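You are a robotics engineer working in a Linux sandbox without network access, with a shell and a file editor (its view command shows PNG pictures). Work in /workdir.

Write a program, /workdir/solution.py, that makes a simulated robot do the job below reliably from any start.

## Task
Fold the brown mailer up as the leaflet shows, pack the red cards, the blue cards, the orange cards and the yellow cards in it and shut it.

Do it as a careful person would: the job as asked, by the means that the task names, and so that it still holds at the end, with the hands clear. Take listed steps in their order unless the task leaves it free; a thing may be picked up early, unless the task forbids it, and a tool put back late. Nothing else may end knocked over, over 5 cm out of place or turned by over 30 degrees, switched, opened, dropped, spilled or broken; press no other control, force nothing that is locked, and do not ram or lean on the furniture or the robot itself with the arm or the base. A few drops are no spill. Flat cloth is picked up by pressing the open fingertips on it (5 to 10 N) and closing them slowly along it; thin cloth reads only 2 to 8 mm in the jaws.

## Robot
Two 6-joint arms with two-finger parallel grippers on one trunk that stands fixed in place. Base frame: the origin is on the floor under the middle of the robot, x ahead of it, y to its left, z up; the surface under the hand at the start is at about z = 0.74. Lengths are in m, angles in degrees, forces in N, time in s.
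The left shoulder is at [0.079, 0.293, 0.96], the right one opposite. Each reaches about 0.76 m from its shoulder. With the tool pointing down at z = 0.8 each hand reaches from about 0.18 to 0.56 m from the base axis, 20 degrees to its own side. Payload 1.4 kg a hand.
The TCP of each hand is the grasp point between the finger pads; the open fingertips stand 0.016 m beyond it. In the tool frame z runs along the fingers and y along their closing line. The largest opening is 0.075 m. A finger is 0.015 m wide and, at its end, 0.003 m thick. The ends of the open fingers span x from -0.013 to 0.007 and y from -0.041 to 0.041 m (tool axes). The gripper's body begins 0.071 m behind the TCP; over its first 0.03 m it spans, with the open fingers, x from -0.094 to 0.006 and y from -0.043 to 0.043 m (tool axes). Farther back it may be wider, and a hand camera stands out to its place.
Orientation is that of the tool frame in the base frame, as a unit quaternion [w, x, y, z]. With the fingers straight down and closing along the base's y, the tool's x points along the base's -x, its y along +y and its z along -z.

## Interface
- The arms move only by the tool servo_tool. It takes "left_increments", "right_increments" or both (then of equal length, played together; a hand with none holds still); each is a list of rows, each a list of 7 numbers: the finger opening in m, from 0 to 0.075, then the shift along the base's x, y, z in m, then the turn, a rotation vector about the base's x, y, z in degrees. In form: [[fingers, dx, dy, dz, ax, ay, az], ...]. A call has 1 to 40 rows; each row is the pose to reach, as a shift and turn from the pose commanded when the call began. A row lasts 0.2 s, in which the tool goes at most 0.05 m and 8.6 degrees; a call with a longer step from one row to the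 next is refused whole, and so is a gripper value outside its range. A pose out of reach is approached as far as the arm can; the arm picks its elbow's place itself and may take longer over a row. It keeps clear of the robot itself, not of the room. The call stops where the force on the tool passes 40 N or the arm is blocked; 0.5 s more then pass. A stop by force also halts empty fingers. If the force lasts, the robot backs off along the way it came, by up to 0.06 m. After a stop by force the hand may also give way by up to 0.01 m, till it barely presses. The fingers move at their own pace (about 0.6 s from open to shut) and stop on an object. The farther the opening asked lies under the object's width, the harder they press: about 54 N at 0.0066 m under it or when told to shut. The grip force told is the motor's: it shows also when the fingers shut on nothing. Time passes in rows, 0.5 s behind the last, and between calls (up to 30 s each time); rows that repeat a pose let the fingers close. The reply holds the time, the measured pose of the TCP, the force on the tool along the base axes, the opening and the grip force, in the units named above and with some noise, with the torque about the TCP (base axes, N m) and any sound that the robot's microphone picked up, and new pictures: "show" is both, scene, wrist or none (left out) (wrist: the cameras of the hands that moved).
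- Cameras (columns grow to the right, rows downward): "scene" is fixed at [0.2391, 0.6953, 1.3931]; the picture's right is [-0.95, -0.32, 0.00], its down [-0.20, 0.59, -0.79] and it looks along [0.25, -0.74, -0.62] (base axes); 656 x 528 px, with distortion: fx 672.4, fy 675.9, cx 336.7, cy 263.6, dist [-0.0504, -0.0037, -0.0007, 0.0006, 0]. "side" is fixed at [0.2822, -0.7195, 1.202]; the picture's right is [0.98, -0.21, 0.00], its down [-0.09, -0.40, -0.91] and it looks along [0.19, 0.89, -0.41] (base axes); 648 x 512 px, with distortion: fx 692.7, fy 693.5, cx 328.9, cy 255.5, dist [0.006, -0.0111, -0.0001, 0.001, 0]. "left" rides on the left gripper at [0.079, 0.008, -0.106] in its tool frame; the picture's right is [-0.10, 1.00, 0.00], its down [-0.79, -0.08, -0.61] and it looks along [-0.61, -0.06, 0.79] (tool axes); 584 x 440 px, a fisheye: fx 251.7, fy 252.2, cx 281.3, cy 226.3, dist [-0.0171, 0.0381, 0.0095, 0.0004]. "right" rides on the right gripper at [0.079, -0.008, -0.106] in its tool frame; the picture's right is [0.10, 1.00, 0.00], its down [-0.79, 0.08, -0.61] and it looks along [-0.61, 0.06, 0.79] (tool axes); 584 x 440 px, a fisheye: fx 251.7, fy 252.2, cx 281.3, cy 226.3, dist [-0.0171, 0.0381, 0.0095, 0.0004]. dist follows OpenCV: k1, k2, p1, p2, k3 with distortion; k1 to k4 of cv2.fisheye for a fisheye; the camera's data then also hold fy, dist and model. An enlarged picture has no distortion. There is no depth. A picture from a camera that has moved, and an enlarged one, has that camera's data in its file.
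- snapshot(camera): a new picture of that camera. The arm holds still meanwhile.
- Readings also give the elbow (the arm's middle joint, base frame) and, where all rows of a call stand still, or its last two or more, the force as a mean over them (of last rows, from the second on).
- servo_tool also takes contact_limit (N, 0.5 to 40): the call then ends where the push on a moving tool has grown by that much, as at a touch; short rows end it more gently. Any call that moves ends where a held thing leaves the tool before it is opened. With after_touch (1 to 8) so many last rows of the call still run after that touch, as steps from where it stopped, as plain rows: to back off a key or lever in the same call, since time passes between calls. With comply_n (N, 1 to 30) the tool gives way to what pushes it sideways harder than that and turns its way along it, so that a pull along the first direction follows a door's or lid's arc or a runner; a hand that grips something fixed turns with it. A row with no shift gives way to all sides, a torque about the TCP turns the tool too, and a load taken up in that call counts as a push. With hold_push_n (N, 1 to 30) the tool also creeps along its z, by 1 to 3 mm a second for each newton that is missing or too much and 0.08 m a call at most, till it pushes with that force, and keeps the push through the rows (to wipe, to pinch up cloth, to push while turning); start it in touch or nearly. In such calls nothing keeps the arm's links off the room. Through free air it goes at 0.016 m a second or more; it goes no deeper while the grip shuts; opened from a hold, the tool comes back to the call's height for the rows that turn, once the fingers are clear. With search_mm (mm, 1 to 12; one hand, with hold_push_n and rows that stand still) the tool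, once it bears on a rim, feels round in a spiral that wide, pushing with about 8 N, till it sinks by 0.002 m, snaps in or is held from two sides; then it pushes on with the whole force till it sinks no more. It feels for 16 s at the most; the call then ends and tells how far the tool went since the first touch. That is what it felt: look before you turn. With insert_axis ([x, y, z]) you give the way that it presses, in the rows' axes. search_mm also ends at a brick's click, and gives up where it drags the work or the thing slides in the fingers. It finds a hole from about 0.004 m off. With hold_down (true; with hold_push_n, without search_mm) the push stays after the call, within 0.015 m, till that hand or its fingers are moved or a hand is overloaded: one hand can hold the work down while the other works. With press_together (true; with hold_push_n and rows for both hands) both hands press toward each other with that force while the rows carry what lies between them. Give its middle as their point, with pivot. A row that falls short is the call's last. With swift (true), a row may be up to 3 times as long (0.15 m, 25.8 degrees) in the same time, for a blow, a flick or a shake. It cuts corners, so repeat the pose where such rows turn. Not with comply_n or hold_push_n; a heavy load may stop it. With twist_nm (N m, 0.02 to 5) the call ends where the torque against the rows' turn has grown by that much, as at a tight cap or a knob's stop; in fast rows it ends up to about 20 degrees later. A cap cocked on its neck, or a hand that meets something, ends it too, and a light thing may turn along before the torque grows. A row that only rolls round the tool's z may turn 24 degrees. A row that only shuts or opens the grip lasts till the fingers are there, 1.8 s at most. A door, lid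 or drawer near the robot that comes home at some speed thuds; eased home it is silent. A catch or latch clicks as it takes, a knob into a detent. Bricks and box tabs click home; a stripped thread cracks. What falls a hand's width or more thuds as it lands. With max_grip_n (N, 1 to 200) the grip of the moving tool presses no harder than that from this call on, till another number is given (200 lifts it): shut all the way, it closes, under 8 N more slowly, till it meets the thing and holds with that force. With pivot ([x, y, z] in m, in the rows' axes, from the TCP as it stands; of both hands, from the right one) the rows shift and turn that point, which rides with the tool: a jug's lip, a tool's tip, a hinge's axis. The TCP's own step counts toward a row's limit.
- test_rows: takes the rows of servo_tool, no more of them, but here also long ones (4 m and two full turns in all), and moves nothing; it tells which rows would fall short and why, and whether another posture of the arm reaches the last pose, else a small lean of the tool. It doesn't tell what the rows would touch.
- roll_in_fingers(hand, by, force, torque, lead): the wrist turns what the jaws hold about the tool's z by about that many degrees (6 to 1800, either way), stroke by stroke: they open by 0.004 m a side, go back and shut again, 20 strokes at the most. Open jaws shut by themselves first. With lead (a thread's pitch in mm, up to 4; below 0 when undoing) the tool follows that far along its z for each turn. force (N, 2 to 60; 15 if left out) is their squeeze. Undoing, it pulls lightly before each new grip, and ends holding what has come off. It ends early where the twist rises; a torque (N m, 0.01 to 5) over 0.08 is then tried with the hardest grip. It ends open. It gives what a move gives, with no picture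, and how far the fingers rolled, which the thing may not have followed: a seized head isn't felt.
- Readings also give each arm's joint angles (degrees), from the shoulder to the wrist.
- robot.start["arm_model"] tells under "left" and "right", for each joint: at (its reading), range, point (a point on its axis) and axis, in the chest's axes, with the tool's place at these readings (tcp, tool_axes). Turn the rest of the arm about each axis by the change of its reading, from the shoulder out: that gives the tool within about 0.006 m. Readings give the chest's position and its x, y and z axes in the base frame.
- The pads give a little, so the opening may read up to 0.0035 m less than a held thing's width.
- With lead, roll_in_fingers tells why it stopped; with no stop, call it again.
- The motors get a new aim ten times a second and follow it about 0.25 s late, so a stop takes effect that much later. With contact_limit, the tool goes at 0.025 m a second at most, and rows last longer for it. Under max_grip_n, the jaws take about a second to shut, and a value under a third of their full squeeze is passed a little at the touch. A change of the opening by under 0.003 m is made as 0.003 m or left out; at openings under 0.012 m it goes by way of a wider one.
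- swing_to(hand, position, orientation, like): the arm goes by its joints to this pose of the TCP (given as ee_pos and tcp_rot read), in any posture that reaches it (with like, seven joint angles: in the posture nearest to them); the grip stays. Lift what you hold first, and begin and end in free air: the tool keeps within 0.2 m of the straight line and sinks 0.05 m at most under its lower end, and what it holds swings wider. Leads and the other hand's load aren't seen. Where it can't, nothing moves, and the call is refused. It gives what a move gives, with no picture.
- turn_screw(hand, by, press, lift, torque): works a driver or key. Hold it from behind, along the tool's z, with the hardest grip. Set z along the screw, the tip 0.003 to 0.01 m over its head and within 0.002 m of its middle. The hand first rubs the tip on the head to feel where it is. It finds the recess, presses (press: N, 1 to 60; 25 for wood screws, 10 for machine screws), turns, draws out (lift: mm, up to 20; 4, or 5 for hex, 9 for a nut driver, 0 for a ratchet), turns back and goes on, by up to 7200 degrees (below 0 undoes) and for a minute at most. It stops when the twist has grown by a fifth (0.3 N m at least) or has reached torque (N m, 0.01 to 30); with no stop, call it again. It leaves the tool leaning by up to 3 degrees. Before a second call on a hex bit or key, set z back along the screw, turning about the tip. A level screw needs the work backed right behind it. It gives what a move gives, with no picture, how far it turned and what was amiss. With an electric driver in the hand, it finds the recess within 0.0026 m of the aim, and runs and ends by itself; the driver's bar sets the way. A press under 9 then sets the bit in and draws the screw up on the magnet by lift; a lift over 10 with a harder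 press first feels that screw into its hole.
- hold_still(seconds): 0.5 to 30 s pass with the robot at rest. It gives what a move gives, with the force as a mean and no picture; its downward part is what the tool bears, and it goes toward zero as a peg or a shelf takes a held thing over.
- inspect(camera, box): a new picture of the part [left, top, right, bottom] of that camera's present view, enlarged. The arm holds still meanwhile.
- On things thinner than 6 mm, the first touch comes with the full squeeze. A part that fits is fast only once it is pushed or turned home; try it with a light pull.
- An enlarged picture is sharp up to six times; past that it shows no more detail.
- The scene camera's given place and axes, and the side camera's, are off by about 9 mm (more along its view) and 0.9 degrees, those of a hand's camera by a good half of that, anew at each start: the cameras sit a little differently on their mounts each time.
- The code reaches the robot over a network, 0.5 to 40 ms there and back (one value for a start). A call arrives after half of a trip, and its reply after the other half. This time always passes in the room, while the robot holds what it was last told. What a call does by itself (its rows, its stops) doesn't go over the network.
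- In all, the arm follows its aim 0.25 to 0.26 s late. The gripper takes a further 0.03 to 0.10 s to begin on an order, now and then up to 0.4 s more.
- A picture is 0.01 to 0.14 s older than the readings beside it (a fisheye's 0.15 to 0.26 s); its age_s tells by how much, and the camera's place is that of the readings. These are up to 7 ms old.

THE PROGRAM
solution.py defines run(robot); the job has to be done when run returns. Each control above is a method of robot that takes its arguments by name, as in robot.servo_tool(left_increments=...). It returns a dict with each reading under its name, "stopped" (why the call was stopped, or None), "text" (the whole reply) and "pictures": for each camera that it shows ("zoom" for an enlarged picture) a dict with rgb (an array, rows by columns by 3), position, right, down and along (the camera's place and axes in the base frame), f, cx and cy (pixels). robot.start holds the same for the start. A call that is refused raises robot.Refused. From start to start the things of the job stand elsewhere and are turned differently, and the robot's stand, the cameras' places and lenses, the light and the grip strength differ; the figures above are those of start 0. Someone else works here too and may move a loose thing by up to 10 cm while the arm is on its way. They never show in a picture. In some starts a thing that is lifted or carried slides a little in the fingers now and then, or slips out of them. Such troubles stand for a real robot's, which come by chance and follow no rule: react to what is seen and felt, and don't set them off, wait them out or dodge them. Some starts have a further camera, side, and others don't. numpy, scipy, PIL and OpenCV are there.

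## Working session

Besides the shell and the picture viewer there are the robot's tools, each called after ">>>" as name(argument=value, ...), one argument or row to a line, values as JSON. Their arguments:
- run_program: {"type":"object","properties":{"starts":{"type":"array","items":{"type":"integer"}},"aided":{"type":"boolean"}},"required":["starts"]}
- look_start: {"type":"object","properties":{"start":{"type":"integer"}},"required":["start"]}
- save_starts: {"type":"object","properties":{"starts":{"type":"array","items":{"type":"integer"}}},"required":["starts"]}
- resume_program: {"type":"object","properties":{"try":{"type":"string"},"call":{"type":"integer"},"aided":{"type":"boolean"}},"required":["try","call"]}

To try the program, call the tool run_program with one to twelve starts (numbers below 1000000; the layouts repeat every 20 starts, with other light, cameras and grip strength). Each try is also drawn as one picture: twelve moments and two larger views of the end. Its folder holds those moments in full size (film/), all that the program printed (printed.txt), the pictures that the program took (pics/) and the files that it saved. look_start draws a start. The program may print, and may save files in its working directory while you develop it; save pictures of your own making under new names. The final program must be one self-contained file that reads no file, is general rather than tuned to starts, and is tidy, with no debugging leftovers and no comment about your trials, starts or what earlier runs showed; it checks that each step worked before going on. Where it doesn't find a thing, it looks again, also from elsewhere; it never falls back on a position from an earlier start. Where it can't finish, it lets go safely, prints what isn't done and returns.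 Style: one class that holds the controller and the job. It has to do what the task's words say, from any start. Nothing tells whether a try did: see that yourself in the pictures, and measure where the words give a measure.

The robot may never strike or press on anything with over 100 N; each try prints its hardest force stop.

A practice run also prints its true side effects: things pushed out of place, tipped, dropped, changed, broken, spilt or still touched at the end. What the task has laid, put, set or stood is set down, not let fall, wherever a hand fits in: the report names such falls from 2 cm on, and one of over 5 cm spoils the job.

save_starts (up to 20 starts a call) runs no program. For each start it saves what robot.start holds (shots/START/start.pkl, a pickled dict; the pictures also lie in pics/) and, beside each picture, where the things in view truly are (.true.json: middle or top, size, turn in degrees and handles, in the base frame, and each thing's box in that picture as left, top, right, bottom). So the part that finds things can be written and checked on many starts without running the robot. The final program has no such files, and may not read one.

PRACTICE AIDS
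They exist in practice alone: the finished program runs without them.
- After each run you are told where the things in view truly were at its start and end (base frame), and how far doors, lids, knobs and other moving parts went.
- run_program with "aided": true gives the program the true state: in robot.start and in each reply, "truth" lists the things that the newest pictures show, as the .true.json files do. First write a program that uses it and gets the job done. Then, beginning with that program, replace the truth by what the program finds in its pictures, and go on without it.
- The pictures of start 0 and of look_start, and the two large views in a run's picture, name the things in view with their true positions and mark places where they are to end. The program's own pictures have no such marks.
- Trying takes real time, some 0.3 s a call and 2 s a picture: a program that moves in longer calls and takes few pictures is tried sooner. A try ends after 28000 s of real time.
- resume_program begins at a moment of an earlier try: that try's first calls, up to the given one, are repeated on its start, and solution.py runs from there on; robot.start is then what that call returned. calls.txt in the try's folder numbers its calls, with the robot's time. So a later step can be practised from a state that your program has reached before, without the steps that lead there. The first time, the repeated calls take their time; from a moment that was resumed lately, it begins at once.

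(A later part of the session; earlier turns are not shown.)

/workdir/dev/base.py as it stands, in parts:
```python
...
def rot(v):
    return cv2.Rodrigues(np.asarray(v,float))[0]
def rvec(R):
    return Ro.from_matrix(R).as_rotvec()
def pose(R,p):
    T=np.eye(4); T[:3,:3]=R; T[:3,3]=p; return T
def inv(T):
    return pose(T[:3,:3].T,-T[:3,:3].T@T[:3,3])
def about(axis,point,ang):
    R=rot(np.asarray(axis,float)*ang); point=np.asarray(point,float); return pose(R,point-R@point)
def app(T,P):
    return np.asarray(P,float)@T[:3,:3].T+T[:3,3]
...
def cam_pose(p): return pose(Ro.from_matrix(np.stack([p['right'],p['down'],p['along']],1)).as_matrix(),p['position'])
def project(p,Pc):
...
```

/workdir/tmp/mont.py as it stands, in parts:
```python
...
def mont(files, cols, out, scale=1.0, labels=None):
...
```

>>> run_program(
  starts=[14,5,2],
  aided=true,
)

```text
start 14: the program ran to its end; ended at 162 s after 137 calls; force stops 0; side effects: none; picture: runs/004_start14/film.png
truly, at the start (base frame, m): brown mailer middle [0.387, -0.012, 0.741], turned -91.0 degrees; red cards middle [0.493, 0.213, 0.749], turned 0.0 degrees; brown mailer inside top [0.391, -0.012, 0.743], turned -91.0 degrees; blue cards middle [0.595, -0.2, 0.749], turned 2.0 degrees; orange cards middle [0.585, 0.191, 0.749], turned 10.0 degrees; yellow cards middle [0.673, -0.243, 0.749], turned -17.0 degrees; pink ticket roll middle [0.288, -0.433, 0.755], turned -65.0 degrees; pink ticket roll middle [0.36, -0.432, 0.755], turned -15.0 degrees; pink ticket roll middle [0.422, -0.388, 0.755], turned 10.0 degrees; pink ticket roll middle [0.284, -0.36, 0.755], turned -90.0 degrees; pink ticket roll middle [0.356, -0.358, 0.755], turned -40.0 degrees; peg stand middle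 [0.547, -0.39, 0.767], turned -90.0 degrees; brown mailer right inner wall middle [0.384, -0.198, 0.741], turned to 0.0 degrees (shut 90.0, open 0.0); brown mailer left inner wall middle [0.391, 0.175, 0.741], turned to 0.0 degrees (shut 90.0, open 0.0); brown mailer right wall top middle [0.385, -0.167, 0.741], turned to 0.0 degrees (shut 90.0, open 0.0); brown mailer left wall top middle [0.39, 0.143, 0.741], turned to 0.0 degrees (shut 90.0, open 0.0)
truly, at the end (base frame, m): brown mailer middle [0.387, -0.012, 0.741], turned -91.0 degrees; red cards middle [0.493, 0.213, 0.749], turned 0.0 degrees; brown mailer inside top [0.391, -0.012, 0.743], turned -91.0 degrees; blue cards middle [0.595, -0.2, 0.749], turned 2.0 degrees; orange cards middle [0.585, 0.191, 0.749], turned 10.0 degrees; yellow cards middle [0.673, -0.243, 0.749], turned -17.0 degrees; pink ticket roll middle [0.288, -0.433, 0.755], turned -65.0 degrees; pink ticket roll middle [0.284, -0.36, 0.755], turned -90.0 degrees; pink ticket roll middle [0.36, -0.432, 0.755], turned -15.0 degrees; pink ticket roll middle [0.356, -0.358, 0.755], turned -40.0 degrees; pink ticket roll middle [0.422, -0.388, 0.755], turned 10.0 degrees; brown mailer right inner wall middle [0.384, -0.198, 0.741], turned to 0.0 degrees (shut 90.0, open 0.0); peg stand middle [0.547, -0.39, 0.767], turned -90.0 degrees; brown mailer left inner wall middle [0.391, 0.175, 0.741], turned to 0.0 degrees (shut 90.0, open 0.0); brown mailer right wall top middle [0.385, -0.167, 0.741], turned to 0.0 degrees (shut 90.0, open 0.0); brown mailer right front ear middle [0.294, -0.129, 0.741], turned to -0.0 degrees (shut 90.0, open 0.0)
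truly, parts that move: brown mailer right inner wall turns from 90 (shut) to 0 (open) degrees: 0 at the start, 0 to 0 on the way, 0 at the end; brown mailer left inner wall turns from 90 (shut) to 0 (open) degrees: 0 at the start, 0 to 0 on the way, 0 at the end; brown mailer right wall top turns from 90 (shut) to 0 (open) degrees: 0 at the start, 0 to 0 on the way, 0 at the end; brown mailer left wall top turns from 90 (shut) to 0 (open) degrees: 0 at the start, 0 to 0 on the way, 0 at the end; brown mailer right front ear turns from 90 (shut) to 0 (open) degrees: -0 at the start, -0 to -0 on the way, -0 at the end; brown mailer back wall turns from 90 (shut) to 0 (open) degrees: -0 at the start, -0 to -0 on the way, -0 at the end; brown mailer right back ear turns from 90 (shut) to 0 (open) degrees: 0 at the start, 0 to 0 on the way, 0 at the end; brown mailer right outer wall turns from 90 (shut) to 0 (open) degrees: 0 at the start, 0 to 0 on the way, 0 at the end
3408] fk [-0.0085  0.1249 -0.2083] [-0.0251  0.0007  0.052 ] [0.3, -0.1, 1.5]
right 9 [20.1 35.7 98.5 39.6 93.5 45.6] err [ 0.6804 -1.3119  1.0943] [-0.1411  0.2246  0.3896] fk [ 0.0984  0.0816 -0.066 ] [-0.0337  0.0015  0.0227] [-1.9, -0.3, 0.7]
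right 10 [ 17.5  16.  125.4  20.9  62.9 -40.9] err [-0.2966  0.6529 -2.0028] [0.1284 0.0928 0.3506] fk [ 0.0638 -0.04   -0.464 ] [-0.0781 -0.0002  0.0399] [1.2, 0.0, -0.1]
right 11 [ 35.3  45.1  65.4  66.9 101.9 -37.9] err [1.0334 0.0044 1.8774] [ 0.0508 -0.2577 -0.1907] fk [0.3613 0.1928 0.3283] [-0.0972  0.103   0.0096] [-2.4, -2.2, -1.1]
right 12 [ 30.1  58.2  48.8  73.4  89.2 -29.9] err [0.8666 0.3857 0.8396] [ 0.2838 -0.1132 -0.132 ] fk [ 0.1306 -0.4624 -0.0075] [ 0.0259 -0.0519  0.0003] [-2.4, -1.4, -0.4]
right 13 [ 44.1  42.4  70.7  61.1 102.8  34.2] err [ 0.0264  0.4684 -3.4021] [ 0.2013  0.5547 -0.0432] fk [ 0.1569 -0.3805  0.1214] [ 0.046   0.0322 -0.0019] [1.1, 0.1, -0.3]
right 14 [ 48.2  40.3  79.4  64.9 109.   49.1] err [-0.3085  0.7558 -1.9912] [-0.1273  0.1908 -0.1755] fk [-0.3884 -0.0041  0.1585] [-0.084   0.0782 -0.0107] [1.2, 2.1, 0.8]
right 15 [ 11.2  23.5  99.3  60.9  45.6 -68.5] err [ 0.2032 -0.9956  2.1979] [ 0.3033 -0.0288  0.1722] fk [-0.0729 -0.0043 -0.6136] [ 0.0312 -0.0436  0.1004] [-1.4, -0.4, -0.2]
right 16 [ 26.   31.7  90.9  32.  107.3   3.9] err [ 0.5854 -0.2038  0.5059] [-0.3767 -0.2383 -0.0308] fk [-0.2073 -0.6607 -0.0122] [ 0.0486 -0.0046  0.0429] [-1.3, -2.1, 0.1]
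right 17 [ 33.6  59.2  50.4  66.2  88.5 -27.2] err [ 1.2464 -0.6058  2.1063] [ 0.3209 -0.1905  0.3331] fk [0.0318 0.0331 0.2806] [ 0.0196 -0.0074  0.0328] [-2.3, -1.5, -0.4]
right 18 [27.7 45.9 80.4 82.1 95.3 97.5] err [-0.35   -0.7288 -1.4347] [ 0.1454 -0.321  -0.1683] fk [-0.0945 -0.471   0.1084] [-0.0158 -0.0076 -0.0848] [-1.3, 0.0, 0.4]
right 19 [ 52.7  56.6  59.4  63.1  87.3 -27.2] err [ 0.46   -0.555   1.4561] [0.1221 0.1904 0.234 ] fk [-0.0695 -0.4099 -0.2513] [ 0.0134 -0.0697 -0.0094] [0.1, -0.1, 0.3]
right 20 [ 12.2  20.8 120.1  25.1  72.   78.4] err [-0.2791 -1.4013  0.0265] [ 0.2722  0.1701 -0.1552] fk [-0.1119 -0.1312  0.0095] [ 0.0996 -0.0101 -0.0445] [0.3, -0.9, -0.1]
right 21 [ 34.3  25.2 116.3   2.2 117.1 -53.8] err [-0.0397 -0.9847 -1.8821] [-0.1087  0.0727  0.2185] fk [0.3987 0.2968 0.2031] [-0.1229  0.02    0.0096] [2.6, 1.6, 0.8]
right 22 [ 28.5  14.5 116.   40.5  72.9  98.7] err [-0.4905 -0.9424 -1.6008] [ 0.2172 -0.1212 -0.1878] fk [-0.1546 -0.2635  0.0736] [0.0827 0.0519 0.0079] [1.3, 0.5, -0.3]

start 5: the program ran to its end; ended at 144 s after 137 calls; force stops 0; side effects: none; picture: runs/004_start5/film.png
truly, at the start (base frame, m): brown mailer middle [0.296, 0.005, 0.741], turned -88.0 degrees; red cards middle [0.421, 0.218, 0.749], turned 1.0 degrees; brown mailer inside top [0.3, 0.005, 0.743], turned -88.0 degrees; blue cards middle [0.458, -0.214, 0.749], turned -128.0 degrees; orange cards middle [0.586, 0.201, 0.749], turned 42.0 degrees; yellow cards middle [0.581, -0.212, 0.749], turned 127.0 degrees; pink ticket roll middle [0.31, -0.432, 0.755], turned -15.0 degrees; pink ticket roll middle [0.238, -0.433, 0.755], turned -65.0 degrees; pink ticket roll middle [0.372, -0.388, 0.755], turned 10.0 degrees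; pink ticket roll middle [0.306, -0.358, 0.755], turned -40.0 degrees; pink ticket roll middle [0.234, -0.36, 0.755], turned -90.0 degrees; peg stand middle [0.497, -0.39, 0.767], turned -90.0 degrees; brown mailer left inner wall middle [0.291, 0.192, 0.741], turned to 0.0 degrees (shut 90.0, open 0.0); brown mailer right inner wall middle [0.301, -0.182, 0.741], turned to 0.0 degrees (shut 90.0, open 0.0); brown mailer left wall top middle [0.292, 0.16, 0.741], turned to 0.0 degrees (shut 90.0, open 0.0); brown mailer right wall top middle [0.3, -0.15, 0.741], turned to 0.0 degrees (shut 90.0, open 0.0)
truly, at the end (base frame, m): brown mailer middle [0.296, 0.005, 0.741], turned -88.0 degrees; red cards middle [0.421, 0.218, 0.749], turned 1.0 degrees; brown mailer inside top [0.3, 0.005, 0.743], turned -88.0 degrees; blue cards middle [0.458, -0.214, 0.749], turned -128.0 degrees; orange cards middle [0.586, 0.201, 0.749], turned 42.0 degrees; yellow cards middle [0.581, -0.212, 0.749], turned 127.0 degrees; pink ticket roll middle [0.31, -0.432, 0.755], turned -15.0 degrees; pink ticket roll middle [0.306, -0.358, 0.755], turned -40.0 degrees; pink ticket roll middle [0.238, -0.433, 0.755], turned -65.0 degrees; pink ticket roll middle [0.372, -0.388, 0.755], turned 10.0 degrees; pink ticket roll middle [0.234, -0.36, 0.755], turned -90.0 degrees; peg stand middle [0.497, -0.39, 0.767], turned -90.0 degrees; brown mailer left inner wall middle [0.291, 0.192, 0.741], turned to 0.0 degrees (shut 90.0, open 0.0); brown mailer right inner wall middle [0.301, -0.182, 0.741], turned to 0.0 degrees (shut 90.0, open 0.0); brown mailer left wall top middle [0.292, 0.16, 0.741], turned to 0.0 degrees (shut 90.0, open 0.0); brown mailer right wall top middle [0.3, -0.15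, 0.741], turned to 0.0 degrees (shut 90.0, open 0.0)
truly, parts that move: brown mailer left inner wall turns from 90 (shut) to 0 (open) degrees: 0 at the start, 0 to 0 on the way, 0 at the end; brown mailer right inner wall turns from 90 (shut) to 0 (open) degrees: 0 at the start, 0 to 0 on the way, 0 at the end; brown mailer left wall top turns from 90 (shut) to 0 (open) degrees: 0 at the start, 0 to 0 on the way, 0 at the end; brown mailer right wall top turns from 90 (shut) to 0 (open) degrees: 0 at the start, 0 to 0 on the way, 0 at the end; brown mailer left outer wall turns from 90 (shut) to 0 (open) degrees: 0 at the start, 0 to 0 on the way, 0 at the end; brown mailer left back ear turns from 90 (shut) to 0 (open) degrees: 0 at the start, 0 to 0 on the way, 0 at the end; brown mailer left front ear turns from 90 (shut) to 0 (open) degrees: -0 at the start, -0 to -0 on the way, -0 at the end; brown mailer back wall turns from 90 (shut) to 0 (open) degrees: -0 at the start, -0 to -0 on the way, -0 at the end
   0.3059] fk [-0.3123 -0.1626  0.2352] [-0.0142  0.0103 -0.0139] [0.1, 0.0, 1.3]
right 9 [ 44.6  33.   96.4  38.8  84.6 -65.9] err [-0.9832 -0.867   1.2783] [ 0.2626  0.2154 -0.3055] fk [ 0.4198 -0.2033  0.5065] [-0.0482  0.0346 -0.023 ] [-2.1, -1.3, 0.0]
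right 10 [46.5 33.5 92.  60.6 86.1 65.1] err [-0.1117 -0.211  -2.0326] [ 0.5474 -0.1609 -0.1433] fk [-0.3998  0.1782  0.2127] [0.0062 0.0079 0.1186] [1.1, 0.5, -0.9]
right 11 [ 27.3  -2.1 141.9  16.   83.2 101.1] err [-0.0703  0.0298 -0.295 ] [ 0.1661 -0.035  -0.2963] fk [-0.0847  0.3765  0.392 ] [-0.1097 -0.0722 -0.0341] [0.6, 1.3, 0.4]
right 12 [ 33.   12.2 143.9 -17.7  86.5 101.4] err [ 0.4524 -0.1312  2.3818] [-0.3569  0.2147  0.1156] fk [-0.3018 -0.4493  0.5343] [ 0.0374  0.0178 -0.0196] [0.3, -0.4, -0.1]
right 13 [30.2 43.  97.  73.8 85.7 62.2] err [ 0.198  -0.1769  1.0748] [-0.0074 -0.0184 -0.0055] fk [-0.025   0.3761  0.2975] [0.019 0.002 0.005] [-0.6, -0.2, -0.3]
right 14 [ 28.5  23.8 118.3  32.6  94.5  53.7] err [-0.1668 -0.2822 -0.7057] [0.1106 0.4055 0.0156] fk [-0.0003  0.1602  0.3923] [-0.1236  0.1002 -0.0537] [0.5, 0.6, -1.0]
right 15 [ 26.9   0.9 143.5  13.5  66.1 -31.1] err [1.0872 0.8629 0.0972] [ 0.3725 -0.1534  0.203 ] fk [-0.7884 -0.6143  0.1735] [ 0.0768 -0.118  -0.0427] [-1.7, -0.6, 1.7]
right 16 [ 44.8  32.5  86.8  60.1 102.  -28. ] err [-0.7582 -0.4747  0.2774] [ 0.0185 -0.3912  0.0744] fk [ 0.2281 -0.3474  0.3228] [0.0006 0.0688 0.0767] [-1.8, -0.9, -0.8]
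right 17 [24.9 39.4 72.7 72.3 91.7 35.2] err [ 0.7345 -0.3441 -1.8896] [ 0.2892  0.1674 -0.2423] fk [-0.3983  0.1196  0.0959] [-0.0067  0.0243 -0.0109] [2.7, 0.8, -0.1]
right 18 [ 43.2  55.3  57.7  67.5  89.9 -23.8] err [ 0.4495 -1.3136  1.9088] [ 0.4617 -0.1535  0.3762] fk [ 0.1899 -0.2649  0.1382] [ 0.0374 -0.0377  0.0027] [-2.1, -2.5, -0.8]
right 19 [ 38.3  41.5  79.5  59.5  89.3 -21.9] err [ 0.0588  0.249  -0.8604] [ 0.2684  0.1442 -0.286 ] fk [-0.3866  0.2419  0.279 ] [-0.0496 -0.0549  0.0402] [0.8, 1.8, 0.5]
right 20 [ 18.    6.6 121.7  48.8  45.8 -58.8] err [ 1.3095  0.0118 -1.4021] [0.3736 0.2871 0.2836] fk [ 0.4795 -0.3155  0.4336] [ 0.0194  0.0344 -0.0202] [1.7, 0.8, -0.8]
right 21 [ 35.1  19.7 108.4  29.5 111.3  13. ] err [-0.6378  0.0334  0.2059] [-0.0736 -0.1731  0.2405] fk [-0.2658  0.2087  0.3859] [0.0357 0.0296 0.0531] [-1.7, -1.7, -0.1]
right 22 [ 42.2  43.4  79.7  52.5  88.9 -18.7] err [ 0.4263 -0.4889  1.0063] [-0.0387 -0.2688  0.1897] fk [-0.098   0.2779  0.3929] [-0.1193  0.0132 -0.0349] [-2.1, -1.7, -0.5]

start 2: the program ran to its end; ended at 159 s after 137 calls; force stops 0; side effects: none; picture: runs/004_start2/film.png
truly, at the start (base frame, m): brown mailer middle [0.369, -0.036, 0.741], turned -103.0 degrees; red cards middle [0.499, 0.14, 0.749], turned 0.0 degrees; brown mailer inside top [0.373, -0.036, 0.743], turned -103.0 degrees; blue cards middle [0.459, -0.262, 0.749], turned 19.0 degrees; orange cards middle [0.571, 0.119, 0.749], turned -159.0 degrees; yellow cards middle [0.593, -0.269, 0.749], turned 106.0 degrees; brown mailer right outer wall middle [0.343, -0.155, 0.741], turned to 0.0 degrees (shut 90.0, open 0.0); brown mailer right wall top middle [0.335, -0.187, 0.741], turned to 0.0 degrees (shut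 90.0, open 0.0); brown mailer right inner wall middle [0.329, -0.218, 0.741], turned to 0.0 degrees (shut 90.0, open 0.0); brown mailer right back ear middle [0.433, -0.171, 0.741], turned to 0.0 degrees (shut 90.0, open 0.0); brown mailer right front ear middle [0.254, -0.131, 0.741], turned to -0.0 degrees (shut 90.0, open 0.0); brown mailer back wall middle [0.46, -0.056, 0.741], turned to -0.0 degrees (shut 90.0, open 0.0); brown mailer right lid wing middle [0.528, -0.177, 0.741], turned to 0.0 degrees (shut 90.0, open 0.0); brown mailer front wall middle [0.279, -0.015, 0.741], turned to 0.0 degrees (shut 90.0, open 0.0); brown mailer lid middle [0.549, -0.076, 0.741], turned to -0.0 degrees (shut 90.0, open 0.0); pink ticket roll middle [0.356, -0.408, 0.755], turned -40.0 degrees
truly, at the end (base frame, m): brown mailer middle [0.369, -0.036, 0.741], turned -103.0 degrees; red cards middle [0.499, 0.14, 0.749], turned 0.0 degrees; brown mailer inside top [0.373, -0.036, 0.743], turned -103.0 degrees; blue cards middle [0.459, -0.262, 0.749], turned 19.0 degrees; orange cards middle [0.571, 0.119, 0.749], turned -159.0 degrees; yellow cards middle [0.593, -0.269, 0.749], turned 106.0 degrees; pink ticket roll middle [0.284, -0.41, 0.755], turned -90.0 degrees; pink ticket roll middle [0.356, -0.408, 0.755], turned -40.0 degrees; pink ticket roll middle [0.288, -0.483, 0.755], turned -65.0 degrees; pink ticket roll middle [0.36, -0.482, 0.755], turned -15.0 degrees; pink ticket roll middle [0.422, -0.438, 0.755], turned 10.0 degrees; brown mailer right inner wall middle [0.329, -0.218, 0.741], turned to 0.0 degrees (shut 90.0, open 0.0); brown mailer right wall top middle [0.335, -0.187, 0.741], turned to 0.0 degrees (shut 90.0, open 0.0); peg stand middle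 [0.547, -0.44, 0.767], turned -90.0 degrees; brown mailer right outer wall middle [0.343, -0.155, 0.741], turned to 0.0 degrees (shut 90.0, open 0.0); brown mailer right back ear middle [0.433, -0.171, 0.741], turned to 0.0 degrees (shut 90.0, open 0.0)
truly, parts that move: brown mailer right outer wall turns from 90 (shut) to 0 (open) degrees: 0 at the start, 0 to 0 on the way, 0 at the end; brown mailer right wall top turns from 90 (shut) to 0 (open) degrees: 0 at the start, 0 to 0 on the way, 0 at the end; brown mailer right inner wall turns from 90 (shut) to 0 (open) degrees: 0 at the start, 0 to 0 on the way, 0 at the end; brown mailer right back ear turns from 90 (shut) to 0 (open) degrees: 0 at the start, 0 to 0 on the way, 0 at the end; brown mailer right front ear turns from 90 (shut) to 0 (open) degrees: -0 at the start, -0 to -0 on the way, -0 at the end; brown mailer back wall turns from 90 (shut) to 0 (open) degrees: -0 at the start, -0 to -0 on the way, -0 at the end; brown mailer right lid wing turns from 90 (shut) to 0 (open) degrees: 0 at the start, 0 to 0 on the way, 0 at the end; brown mailer front wall turns from 90 (shut) to 0 (open) degrees: 0 at the start, 0 to 0 on the way, 0 at the end
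05  0.2738] fk [ 0.522  -0.1186 -0.2175] [ 0.0392 -0.0024 -0.0385] [-1.8, -0.5, -0.6]
right 9 [ 19.2  26.3 114.5  33.   93.7  44.4] err [-0.8448  0.6798 -0.6057] [0.1542 0.0455 0.1191] fk [-0.2545 -0.1342 -0.3391] [ 0.0038 -0.0103  0.0592] [1.3, 0.6, -1.8]
right 10 [ 17.    6.5 136.9  19.3  62.6 -41.6] err [ 0.1858 -0.1072 -0.8028] [-0.0679  0.1296  0.2441] fk [-0.0981  0.0468  0.0261] [-0.0711  0.0258  0.024 ] [0.5, 1.8, -0.4]
right 11 [ 34.3  32.8  86.1  58.5 101.7 -38.6] err [ 0.325  -0.5547  1.4774] [-0.061  -0.2972  0.1298] fk [ 0.2133  0.0151 -0.1185] [ 0.0423 -0.0093  0.0527] [-2.4, -0.2, -0.2]
right 12 [15.6 42.1 67.3 74.1 92.4 25.8] err [0.5274 0.718  1.0104] [ 0.1257 -0.3959 -0.3422] fk [0.2396 0.0704 0.0467] [ 0.0651 -0.0294 -0.0117] [0.2, 0.8, 0.8]
right 13 [ 32.3  59.2  50.2  71.   89.9 -34.7] err [ 0.7789 -1.1717  1.9088] [ 0.367  -0.216   0.2165] fk [0.2216 0.0948 0.3534] [-0.0372  0.0393 -0.1538] [-0.9, -0.9, 0.6]
right 14 [ 28.1  44.3  74.7  61.9  89.3 -31.9] err [-0.1062 -0.1739 -1.4604] [ 0.04    0.5398 -0.1254] fk [0.2377 0.3739 0.4311] [-0.0405  0.147  -0.0015] [2.1, 0.2, 1.0]
right 15 [ 43.4  35.1  82.8  56.  102.8  33.3] err [-0.6263 -1.0352 -2.7021] [ 0.071   0.4199 -0.2507] fk [ 0.0131  0.0317 -0.2659] [-0.0743  0.0479 -0.0549] [2.1, 2.1, -0.4]
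right 16 [ 33.2  57.5  57.2  80.3 105.5 -53.7] err [-0.5991  1.4445  1.6081] [ 0.2568 -0.3278  0.4013] fk [ 0.1466  0.1858 -0.3271] [0.0267 0.0123 0.1176] [-1.8, -0.4, 0.0]
right 17 [ 49.   35.4  87.5  62.2 109.1  50.2] err [ 0.303  -0.5633 -1.6912] [0.25   0.2106 0.0166] fk [0.0114 0.0275 0.3947] [ 0.0147  0.0858 -0.0011] [1.2, 0.3, -0.1]
right 18 [  9.9  14.1 112.6  58.6  45.6 -70.5] err [-1.2857  0.5546  0.1979] [ 0.057  -0.009   0.0136] fk [-0.3444  0.0255  0.045 ] [ 0.0443 -0.0148 -0.1064] [-0.9, 1.4, 0.4]
right 19 [ 23.2  19.1 109.6  25.2 106.4   1.4] err [-0.142  -0.8371  1.0059] [-0.13   -0.1935  0.022 ] fk [-0.3117  0.0357 -0.2003] [-0.0288 -0.0142 -0.0204] [-2.4, -0.4, -0.1]
right 20 [ 31.5  46.5  74.1  55.4  88.4 -29.4] err [-0.0199 -0.9895  1.9063] [ 0.3556 -0.0357  0.1745] fk [ 0.0398  0.094  -0.3351] [ 0.0789 -0.0107 -0.0264] [-2.5, -0.4, 0.0]
right 21 [29.  37.7 94.8 75.8 94.6 98.4] err [ 0.0666  0.5456 -1.3347] [ 0.0892 -0.1751 -0.2662] fk [ 0.1333 -0.4364  0.3218] [0.1054 0.0317 0.0485] [0.9, 1.0, -0.4]
right 22 [ 51.8  52.2  67.7  59.2  87.4 -28.1] err [ 0.7028 -1.1447  1.4561] [0.2835 0.1766 0.2305] fk [-0.6309 -0.2315 -0.4029] [ 0.0549 -0.1077 -0.0123] [-4.3, -4.7, -0.4]
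```

```bash
cd /workdir; ls runs
```

```text
002_start0
003_start0
004_start14
004_start2
004_start5
```

```bash
cd /workdir && cat > dev/model.py <<'E'
TH=0.0015
def _mirror(P): return [(u,-v) for u,v in P]
def make_panels():
    P={}
    def add(name,parent,axis,point,poly): P[name]=dict(parent=parent,axis=axis and np.array(axis,float),point=point and np.array(point,float)/1000,poly=np.array(poly,float)/1000)
    add('base',None,None,None,[(-64,-93.3),(64,-93.3),(64,93.3),(-64,93.3)])
    notch=[(-121.8+10*np.cos(a),10*np.sin(a)) for a in np.radians(np.linspace(90,-90,7))]
    add('front','base',(0,1,0),(-64,0,0),[(-64,-90),(-64,90),(-121.8,90)]+notch+[(-121.8,-90)])
    add('back','base',(0,-1,0),(64,0,0),[(64,-90),(122.3,-90),(122.3,90),(64,90)])
    add('lid','back',(0,-1,0),(122.3,0,0),[(122.3,-82),(246.6,-82),(246.6,82),(122.3,82)])
    arc=[(280+20*np.cos(a),57+20*np.sin(a)) for a in np.radians(np.linspace(0,90,5))]
    add('flap','lid',(0,-1,0),(246.6,0,0),[(246.6,-77)]+_mirror(arc)[::-1]+arc+[(246.6,77)])
    for n,s in (('L',1),('R',-1)):
        m=(lambda p:p) if s>0 else (lambda p:_mirror(p)[::-1])
        ear=[(67.3,90),(120,90),(117,126),(104,148.5),(71,148.5),(67.3,145)]
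        add('bear'+n,'back',(s,0,0),(0,s*90,0),m(ear))
        add('fear'+n,'front',(s,0,0),(0,s*90,0),m([(-u,v) for u,v in ear][::-1]))
        add('outer'+n,'base',(s,0,0),(0,s*93.3,0),m([(-65.5,93.3),(65.5,93.3),(65.5,151.3),(-65.5,151.3)]))
        add('top'+n,'outer'+n,(s,0,0),(0,s*151.3,0),m([(-61.5,151.3),(61.5,151.3),(61.2,158.1),(-61.2,158.1)]))
        tab=[(45.5,212.3),(43,215.8),(24.5,215.8),(22,212.3)]
        add('inner'+n,'top'+n,(s,0,0),(0,s*158.1,0),m([(-61.2,158.1),(61.2,158.1),(58.5,212.3)]+tab+[(-u,v) for u,v in tab][::-1]+[(-58.5,212.3)]))
        add('wing'+n,'lid',(s,0,0),(0,s*82,0),m([(124,82),(240,82),(224,130),(177,130),(160,122.3),(143,111),(131,98)]))
    return P
PANELS=make_panels()
SLOTS=[np.array([(a*20.5,b*83.7),(a*47,b*83.7),(a*47,b*88.3),(a*20.5,b*88.3)])/1000 for a in (1,-1) for b in (1,-1)]
def panel_poses(ang):
    T={}
    for n,p in PANELS.items():
        T[n]=np.eye(4) if p['parent'] is None else T[p['parent']]@about(p['axis'],p['point'],np.radians(ang.get(n,0)))
    return T
def inside(poly,pts):
    x,y=pts[:,0,None],pts[:,1,None]; a=poly; b=np.roll(poly,-1,0)
    c=((a[:,1]>y)!=(b[:,1]>y))&(x<(b[:,0]-a[:,0])*(y-a[:,1])/(b[:,1]-a[:,1]+1e-12)+a[:,0])
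    return c.sum(1)%2==1
def flat_mask(pts):
    m=np.zeros(len(pts),bool)
    for p in PANELS.values(): m|=inside(p['poly'],pts)
    for s in SLOTS: m&=~inside(s,pts)
    return m
def flat_edges(step=0.004):
    P=[];N=[];ID=[]
    for k,poly in [(n,p['poly']) for n,p in PANELS.items()]+[('slot%d'%i,s) for i,s in enumerate(SLOTS)]:
        for j,(a,b) in enumerate(zip(poly,np.roll(poly,-1,0))):
            L=np.linalg.norm(b-a); n=max(1,int(L/step)); t=(np.arange(n)+0.5)/n; pts=a+t[:,None]*(b-a); nn=np.array([b[1]-a[1],a[0]-b[0]])/L
            for s in (1,-1):
                ok=flat_mask(pts-s*nn*0.001)&~flat_mask(pts+s*nn*0.001)&~flat_mask(pts+s*nn*0.004)
                P+=list(pts[ok]);N+=[s*nn]*ok.sum();ID+=[(k,j)]*ok.sum()
    return np.c_[P,np.full(len(P),TH)],np.c_[N,np.zeros(len(N))],ID
FLAT=flat_edges()
def sample(img,uv):
    sh=uv.shape[:-1]; m=uv.reshape(-1,1,2).astype(np.float32)
    out=[cv2.remap(img,m[i:i+30000,:,0],m[i:i+30000,:,1],cv2.INTER_LINEAR,borderMode=cv2.BORDER_CONSTANT,borderValue=0) for i in range(0,len(m),30000)]
    return np.concatenate(out).reshape(sh+img.shape[2:])
def cardness(rgb):
    f=cv2.GaussianBlur(rgb.astype(np.float32),(0,0),0.7); R,G,B=f[...,0],f[...,1],f[...,2]
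    a=(R-G)/(R+G+8); b=(G-B)/(G+B+8)
    return (a>0.045)&(a<0.19)&(b>0.06)&(b<0.33)&(R>45)
def coarse_flat(p,C,z=0.743,guess=None):
    S=0.004; xs=np.arange(0.0,0.9,S); ys=np.arange(-0.55,0.55,S)
    X,Y=np.meshgrid(xs,ys,indexing='ij'); Pc=app(inv(C),np.stack([X,Y,np.full_like(X,z)],-1)); uv=project(p,Pc)
    f=p['rgb'].astype(np.float32); green=(f[...,1]>f[...,0]*1.02)&(f[...,1]>f[...,2]*0.95)&(f[...,1]>30)
    m=sample(cardness(p['rgb']).astype(np.float32)-green.astype(np.float32),uv)*(Pc[...,2]>0.01)
    best=None; n=85; g=np.arange(-n,n+1)*S; GX,GY=np.meshgrid(g,g,indexing='ij')
    base=flat_mask(np.c_[GX.ravel(),GY.ravel()]).reshape(GX.shape).astype(np.uint8)
    t0=(2*base.astype(np.float32)-1)*(cv2.distanceTransform(1-base,cv2.DIST_L2,3)<7)*np.where(cv2.distanceTransform(base,cv2.DIST_L2,3)<7,1,0.4)
    mp=cv2.copyMakeBorder(m,n,n,n,n,cv2.BORDER_CONSTANT,value=0)
    for yaw in np.arange(-45,46,3) if guess is None else guess+np.arange(-12,13,2):
        t=cv2.warpAffine(t0.astype(np.float32),cv2.getRotationMatrix2D((n,n),float(yaw),1),t0.shape)
        s=cv2.matchTemplate(mp,t,cv2.TM_CCORR); i,j=np.unravel_index(s.argmax(),s.shape)
        if best is None or s[i,j]>best[0]: best=(s[i,j],pose(rot([0,0,np.radians(yaw)]),[xs[i],ys[j],z-TH]))
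    return best
def fit_flat(p,X,reach=(20,14,10,7,5,4,3,3),dbg=None):
    P,N,ID=FLAT; f=cv2.GaussianBlur(p['rgb'].astype(np.float32),(0,0),0.8); R=f[...,0]; card=cardness(p['rgb']).astype(np.float32)
    h,w=R.shape
    for rc in reach:
        Pc=app(X,P); uv=project(p,Pc); tv=project(p,app(X,P+np.cross(N,[0,0,1])*1e-4))-uv; nv=project(p,app(X,P+N*1e-4))-uv
        n=np.c_[tv[:,1],-tv[:,0]]; n/=np.linalg.norm(n,axis=1,keepdims=True)+1e-12; n*=np.sign((n*nv).sum(1))[:,None]
        s=np.arange(-rc-4,rc+4.01,0.5); L=uv[:,None]+s[None,:,None]*n[:,None]
        v=sample(R,L); cd=sample(card,L)
        g=(v[:,6:-10]-v[:,10:-6])/(v[:,2:-14]+10)*(cd[:,2:-14]>0.5)*(v[:,12:-4]<0.85*v[:,2:-14]); ss=s[8:-8]
        k=(np.minimum(g,0.25)*(g>=np.roll(g,1,1))*(g>=np.roll(g,-1,1))*(1-0.4*np.abs(ss)/rc)).argmax(1); i=np.arange(len(k)); k=np.clip(k,1,len(ss)-2)
        a,b,c=g[i,k-1],g[i,k],g[i,k+1]; d=ss[k]+0.5*np.clip(0.5*(a-c)/(a-2*b+c-1e-9),-1,1)
        ok=(b>0.1)&(Pc[:,2]>0)&(uv[:,0]>5)&(uv[:,0]<w-5)&(uv[:,1]>5)&(uv[:,1]<h-5)
        if p.get('model')=='fisheye': ok&=np.hypot(uv[:,0]-p['cx'],uv[:,1]-p['cy'])<285
        if ok.sum()<30: return X,0,None
        tgt=uv+n*d[:,None]
        for it in range(4):
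            Pc=app(X,P[ok]); u0=project(p,Pc); r=((tgt[ok]-u0)*n[ok]).sum(1)
            Jm=np.stack([((project(p,Pc+(np.cross(e[3:],Pc)+e[:3])*1e-5)-u0)*n[ok]).sum(1)/1e-5 for e in np.eye(6)],1)
            sg=max(0.5,rc/5); W=1/(1+(r/sg)**2)**(1 if rc>5 else 2)
            H=Jm.T@(Jm*W[:,None]); dx=np.linalg.solve(H+np.diag([1e4]*3+[1e3]*3),Jm.T@(W*r)); X=pose(rot(dx[3:]),dx[:3])@X
    good=np.abs(r)<0.8
    if dbg is not None: dbg.update(uv=uv,ok=ok,r=r,tgt=tgt,n=n,scale=np.abs((n*nv).sum(1))/1e-4)
    return X,int(good.sum()),H
E
cat > dev/a1.py <<'E'
exec(open('/workdir/dev/base.py').read()); exec(open('/workdir/dev/model.py').read())
import sys,collections; sys.path.insert(0,'/workdir/tmp'); from mont import mont
res={}; edge=collections.defaultdict(list)
for s in (14,5,2):
    D=pickle.load(open(f'/workdir/runs/004_start{s}/log.pkl','rb')); t=D['start']['truth'][0]
    M=pose(rot([0,0,np.radians(t['yaw']+90)]),[t['centre'][0],t['centre'][1],0.7415]); ims=[]; res[s]=[]
    for e in D['log']:
        p=e['pic']; C=cam_pose(p); sc,M0=coarse_flat(p,C,guess=t['yaw']+90); d={}
        X,n,H=fit_flat(p,inv(C)@M0,dbg=d); Ct=M@inv(X)
        im=p['rgb'][...,::-1].copy()
        if n:
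            for u in d['uv']: cv2.circle(im,tuple(np.int32(np.round(np.clip(u,-1e4,1e4)))),1,(0,0,255),-1)
            if n>150:
                for i,r in zip(np.nonzero(d['ok'])[0],d['r']):
                    if abs(r)<2.5 and d['scale'][i]>700: edge[FLAT[2][i]].append(r/d['scale'][i]*1000)
        ims.append(im)
        if s==14: print(e['cam'],int(sc),n,(Ct[:3,3]-C[:3,3])*1000,np.degrees(rvec(Ct[:3,:3]@C[:3,:3].T)))
        res[s].append(dict(cam=e['cam'],X=X,n=n,H=H,C=C,r=e['r'],M=M,cmd=e['cmd']))
    if s==14: mont(ims[:9],3,'/workdir/tmp/m1.png',0.9)
pickle.dump(res,open('/workdir/tmp/a1.pkl','wb'))
print(' '.join(f'{k[0]}.{k[1]}:{np.median(v):.2f}' for k,v in sorted(edge.items())))
E
time python3 dev/a1.py
```

```text
left 5162 330 [  4.0414   7.5031 -13.5446] [1.6422 2.7268 1.2595]
left 5484 339 [ 6.9596  6.2481 -6.8835] [1.1305 2.5498 1.24  ]
left 4448 401 [ 8.3498  9.5376 -9.8026] [1.7452 2.3149 0.9241]
left 5137 359 [ 4.6275  2.9433 -7.1396] [1.4178 2.6491 1.2121]
left 4143 40 [-47.6528  74.4657 -10.6515] [-4.6085 -1.0758 -1.1741]
left 5218 356 [ 4.7917  3.2832 -4.499 ] [1.3158 2.7986 1.4801]
left 4288 319 [  6.5387  10.2457 -10.4454] [2.4744 1.5647 1.3755]
left 4641 367 [ 2.3809  1.3772 -8.6204] [0.9625 3.4752 1.0061]
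left 4751 368 [ 4.9562  5.7064 -5.9809] [1.1251 2.612  1.3177]
left 4386 285 [ 6.0275  3.8994 -4.0454] [1.577  2.5799 1.3027]
left 4731 375 [  7.0858  14.8019 -13.4645] [2.5512 1.4038 1.1318]
left 5239 337 [ 7.2907  5.9928 -5.5819] [1.4216 2.3382 1.0219]
left 4709 337 [ 4.9463 -0.2029 -6.0247] [0.5669 3.3071 1.1416]
left 4072 223 [ 10.3279   7.6369 -11.3366] [2.6603 2.3021 0.8016]
left 4361 265 [ 8.6039  7.5989 -8.3259] [1.9525 1.7117 1.5023]
left 3445 42 [-32.3383  86.9345 -10.7696] [-3.7566 -0.4688 -4.7314]
left 4267 228 [ 1.1831  4.3466 -6.7505] [2.3906 3.1013 0.9948]
left 5103 289 [ 5.3769  4.8538 -9.7389] [1.4915 2.7824 1.3079]
left 4434 323 [ 4.361   5.0799 -8.3863] [1.6585 2.6295 1.2219]
left 4082 55 [-40.3744 -20.5228  16.6418] [4.3176 4.3044 0.2993]
left 3656 195 [  9.1354  10.6869 -11.6453] [2.7271 1.0399 1.6156]
left 4284 328 [  4.6996   7.1403 -10.8567] [2.3209 2.2817 1.125 ]
right 3436 214 [5.8837 0.7354 0.7745] [-1.5281 -1.1374 -2.0026]
right 3975 218 [-5.4215 -9.1739  2.8903] [-1.6253  2.6172 -2.1218]
right 4507 233 [  2.8182 -12.5807   5.8055] [-3.1246  1.4471 -2.6132]
right 4448 284 [-2.9145 -8.4948 -0.1886] [-0.3407  2.1965 -1.9513]
right 5387 255 [  0.0503 -11.4535   5.116 ] [-1.9703  1.9705 -2.7546]
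right 5546 329 [ 2.5754 -0.5584  2.8967] [-2.2909  0.4684 -2.4045]
right 5014 283 [ 2.1209 -0.2345  2.888 ] [-0.7263  2.3313 -2.507 ]
right 4506 247 [ 1.4418 -3.8283  1.1811] [-0.3018  2.4799 -2.4189]
right 4724 255 [0.3487 1.083  6.5051] [-1.2179  1.2906 -2.9262]
right 5316 383 [-5.5242 -7.3082  6.2447] [-1.1316  3.0291 -2.2835]
right 5922 326 [-2.8076 -3.1259  8.2133] [-1.6104  0.5947 -2.616 ]
right 5944 337 [-1.7911 -2.3103  9.9421] [-1.9838  1.0487 -2.4445]
right 6227 347 [-1.6562 -2.9471  2.6753] [-1.7728  0.363  -2.6054]
right 5824 350 [ 0.4425 -0.6486  0.6931] [-1.8136 -0.4809 -2.5256]
right 5685 400 [-2.0181 -9.012   6.5622] [-1.6554  3.3075 -1.6943]
right 4503 252 [-6.1375 -0.351   2.7249] [-0.2782  1.0615 -2.4419]
right 5592 309 [-1.9848 -5.3236  9.2555] [-2.1037  1.2678 -2.7567]
right 3023 178 [8.5871 1.2204 2.2927] [-2.1905  0.0972 -1.9974]
right 4212 197 [  0.2676 -10.5449   6.2351] [-2.5629  0.2239 -2.9208]
right 4987 283 [3.1529 0.5222 4.909 ] [-0.9836  2.4367 -2.5881]
right 5118 256 [-5.2415 -5.6718  1.6195] [-0.1692  1.1695 -1.9713]
right 5908 362 [ 5.2014 -2.9122  0.3406] [-2.0357  1.8702 -2.5852]
scene 7259 438 [-1.1036 -5.9225 -1.793 ] [-0.5614  0.8923 -1.0247]
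side 6437 411 [-1.7113  0.51    5.0479] [-0.5559  0.0304  0.0962]
back.0:-0.23 back.1:-0.31 back.2:-0.11 bearL.1:0.23 bearL.2:-0.02 bearL.3:0.55 bearL.4:0.30 bearR.0:0.14 bearR.1:0.50 bearR.2:-0.06 bearR.3:0.21 fearL.0:-0.18 fearL.1:0.20 fearL.2:-0.22 fearL.3:0.05 fearR.1:-0.02 fearR.2:-0.32 fearR.3:0.21 fearR.4:-0.05 flap.0:-0.23 flap.1:-0.99 flap.2:-1.81 flap.3:-2.25 flap.4:-2.30 flap.5:-1.69 flap.6:-2.05 flap.7:-1.96 flap.8:-1.49 flap.9:-0.70 flap.10:-0.14 front.1:-0.13 front.2:-0.07 front.3:-0.90 front.4:-0.96 front.5:-0.96 front.6:-0.97 front.7:-0.98 front.8:-0.95 front.9:-0.13 front.10:-0.38 innerL.1:-0.09 innerL.2:1.04 innerL.3:1.44 innerL.4:-1.60 innerL.5:1.54 innerL.6:0.89 innerL.7:1.20 innerL.8:-1.84 innerL.9:1.30 innerL.10:0.71 innerL.11:0.11 innerR.0:0.36 innerR.1:1.09 innerR.2:-1.64 innerR.3:0.94 innerR.4:0.61 innerR.5:1.51 innerR.6:-1.57 innerR.7:1.15 innerR.8:0.79 innerR.9:-0.15 innerR.11:0.00 lid.0:0.15 lid.1:0.20 lid.2:0.23 outerL.1:-0.11 outerL.2:-0.20 outerL.3:0.12 outerR.0:-0.39 outerR.1:-0.08 outerR.3:0.04 slot0.0:0.12 slot0.1:0.10 slot0.2:0.01 slot0.3:-0.22 slot1.0:0.13 slot1.1:0.15 slot1.2:0.03 slot1.3:-0.17 slot2.0:0.04 slot2.1:-0.20 slot2.2:0.05 slot2.3:-0.02 slot3.0:0.06 slot3.1:-0.02 slot3.2:0.07 slot3.3:-0.02 topL.1:-0.31 topL.3:-0.05 topR.1:-0.30 topR.3:-0.06 wingL.1:-0.06 wingL.2:0.28 wingL.3:-0.28 wingL.4:-0.48 wingL.5:0.10 wingL.6:0.62 wingR.0:0.03 wingR.1:-0.56 wingR.2:-0.30 wingR.3:0.16 wingR.4:0.00 wingR.6:0.61
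real	0m13.400s
user	0m12.693s
sys	0m0.720s
```

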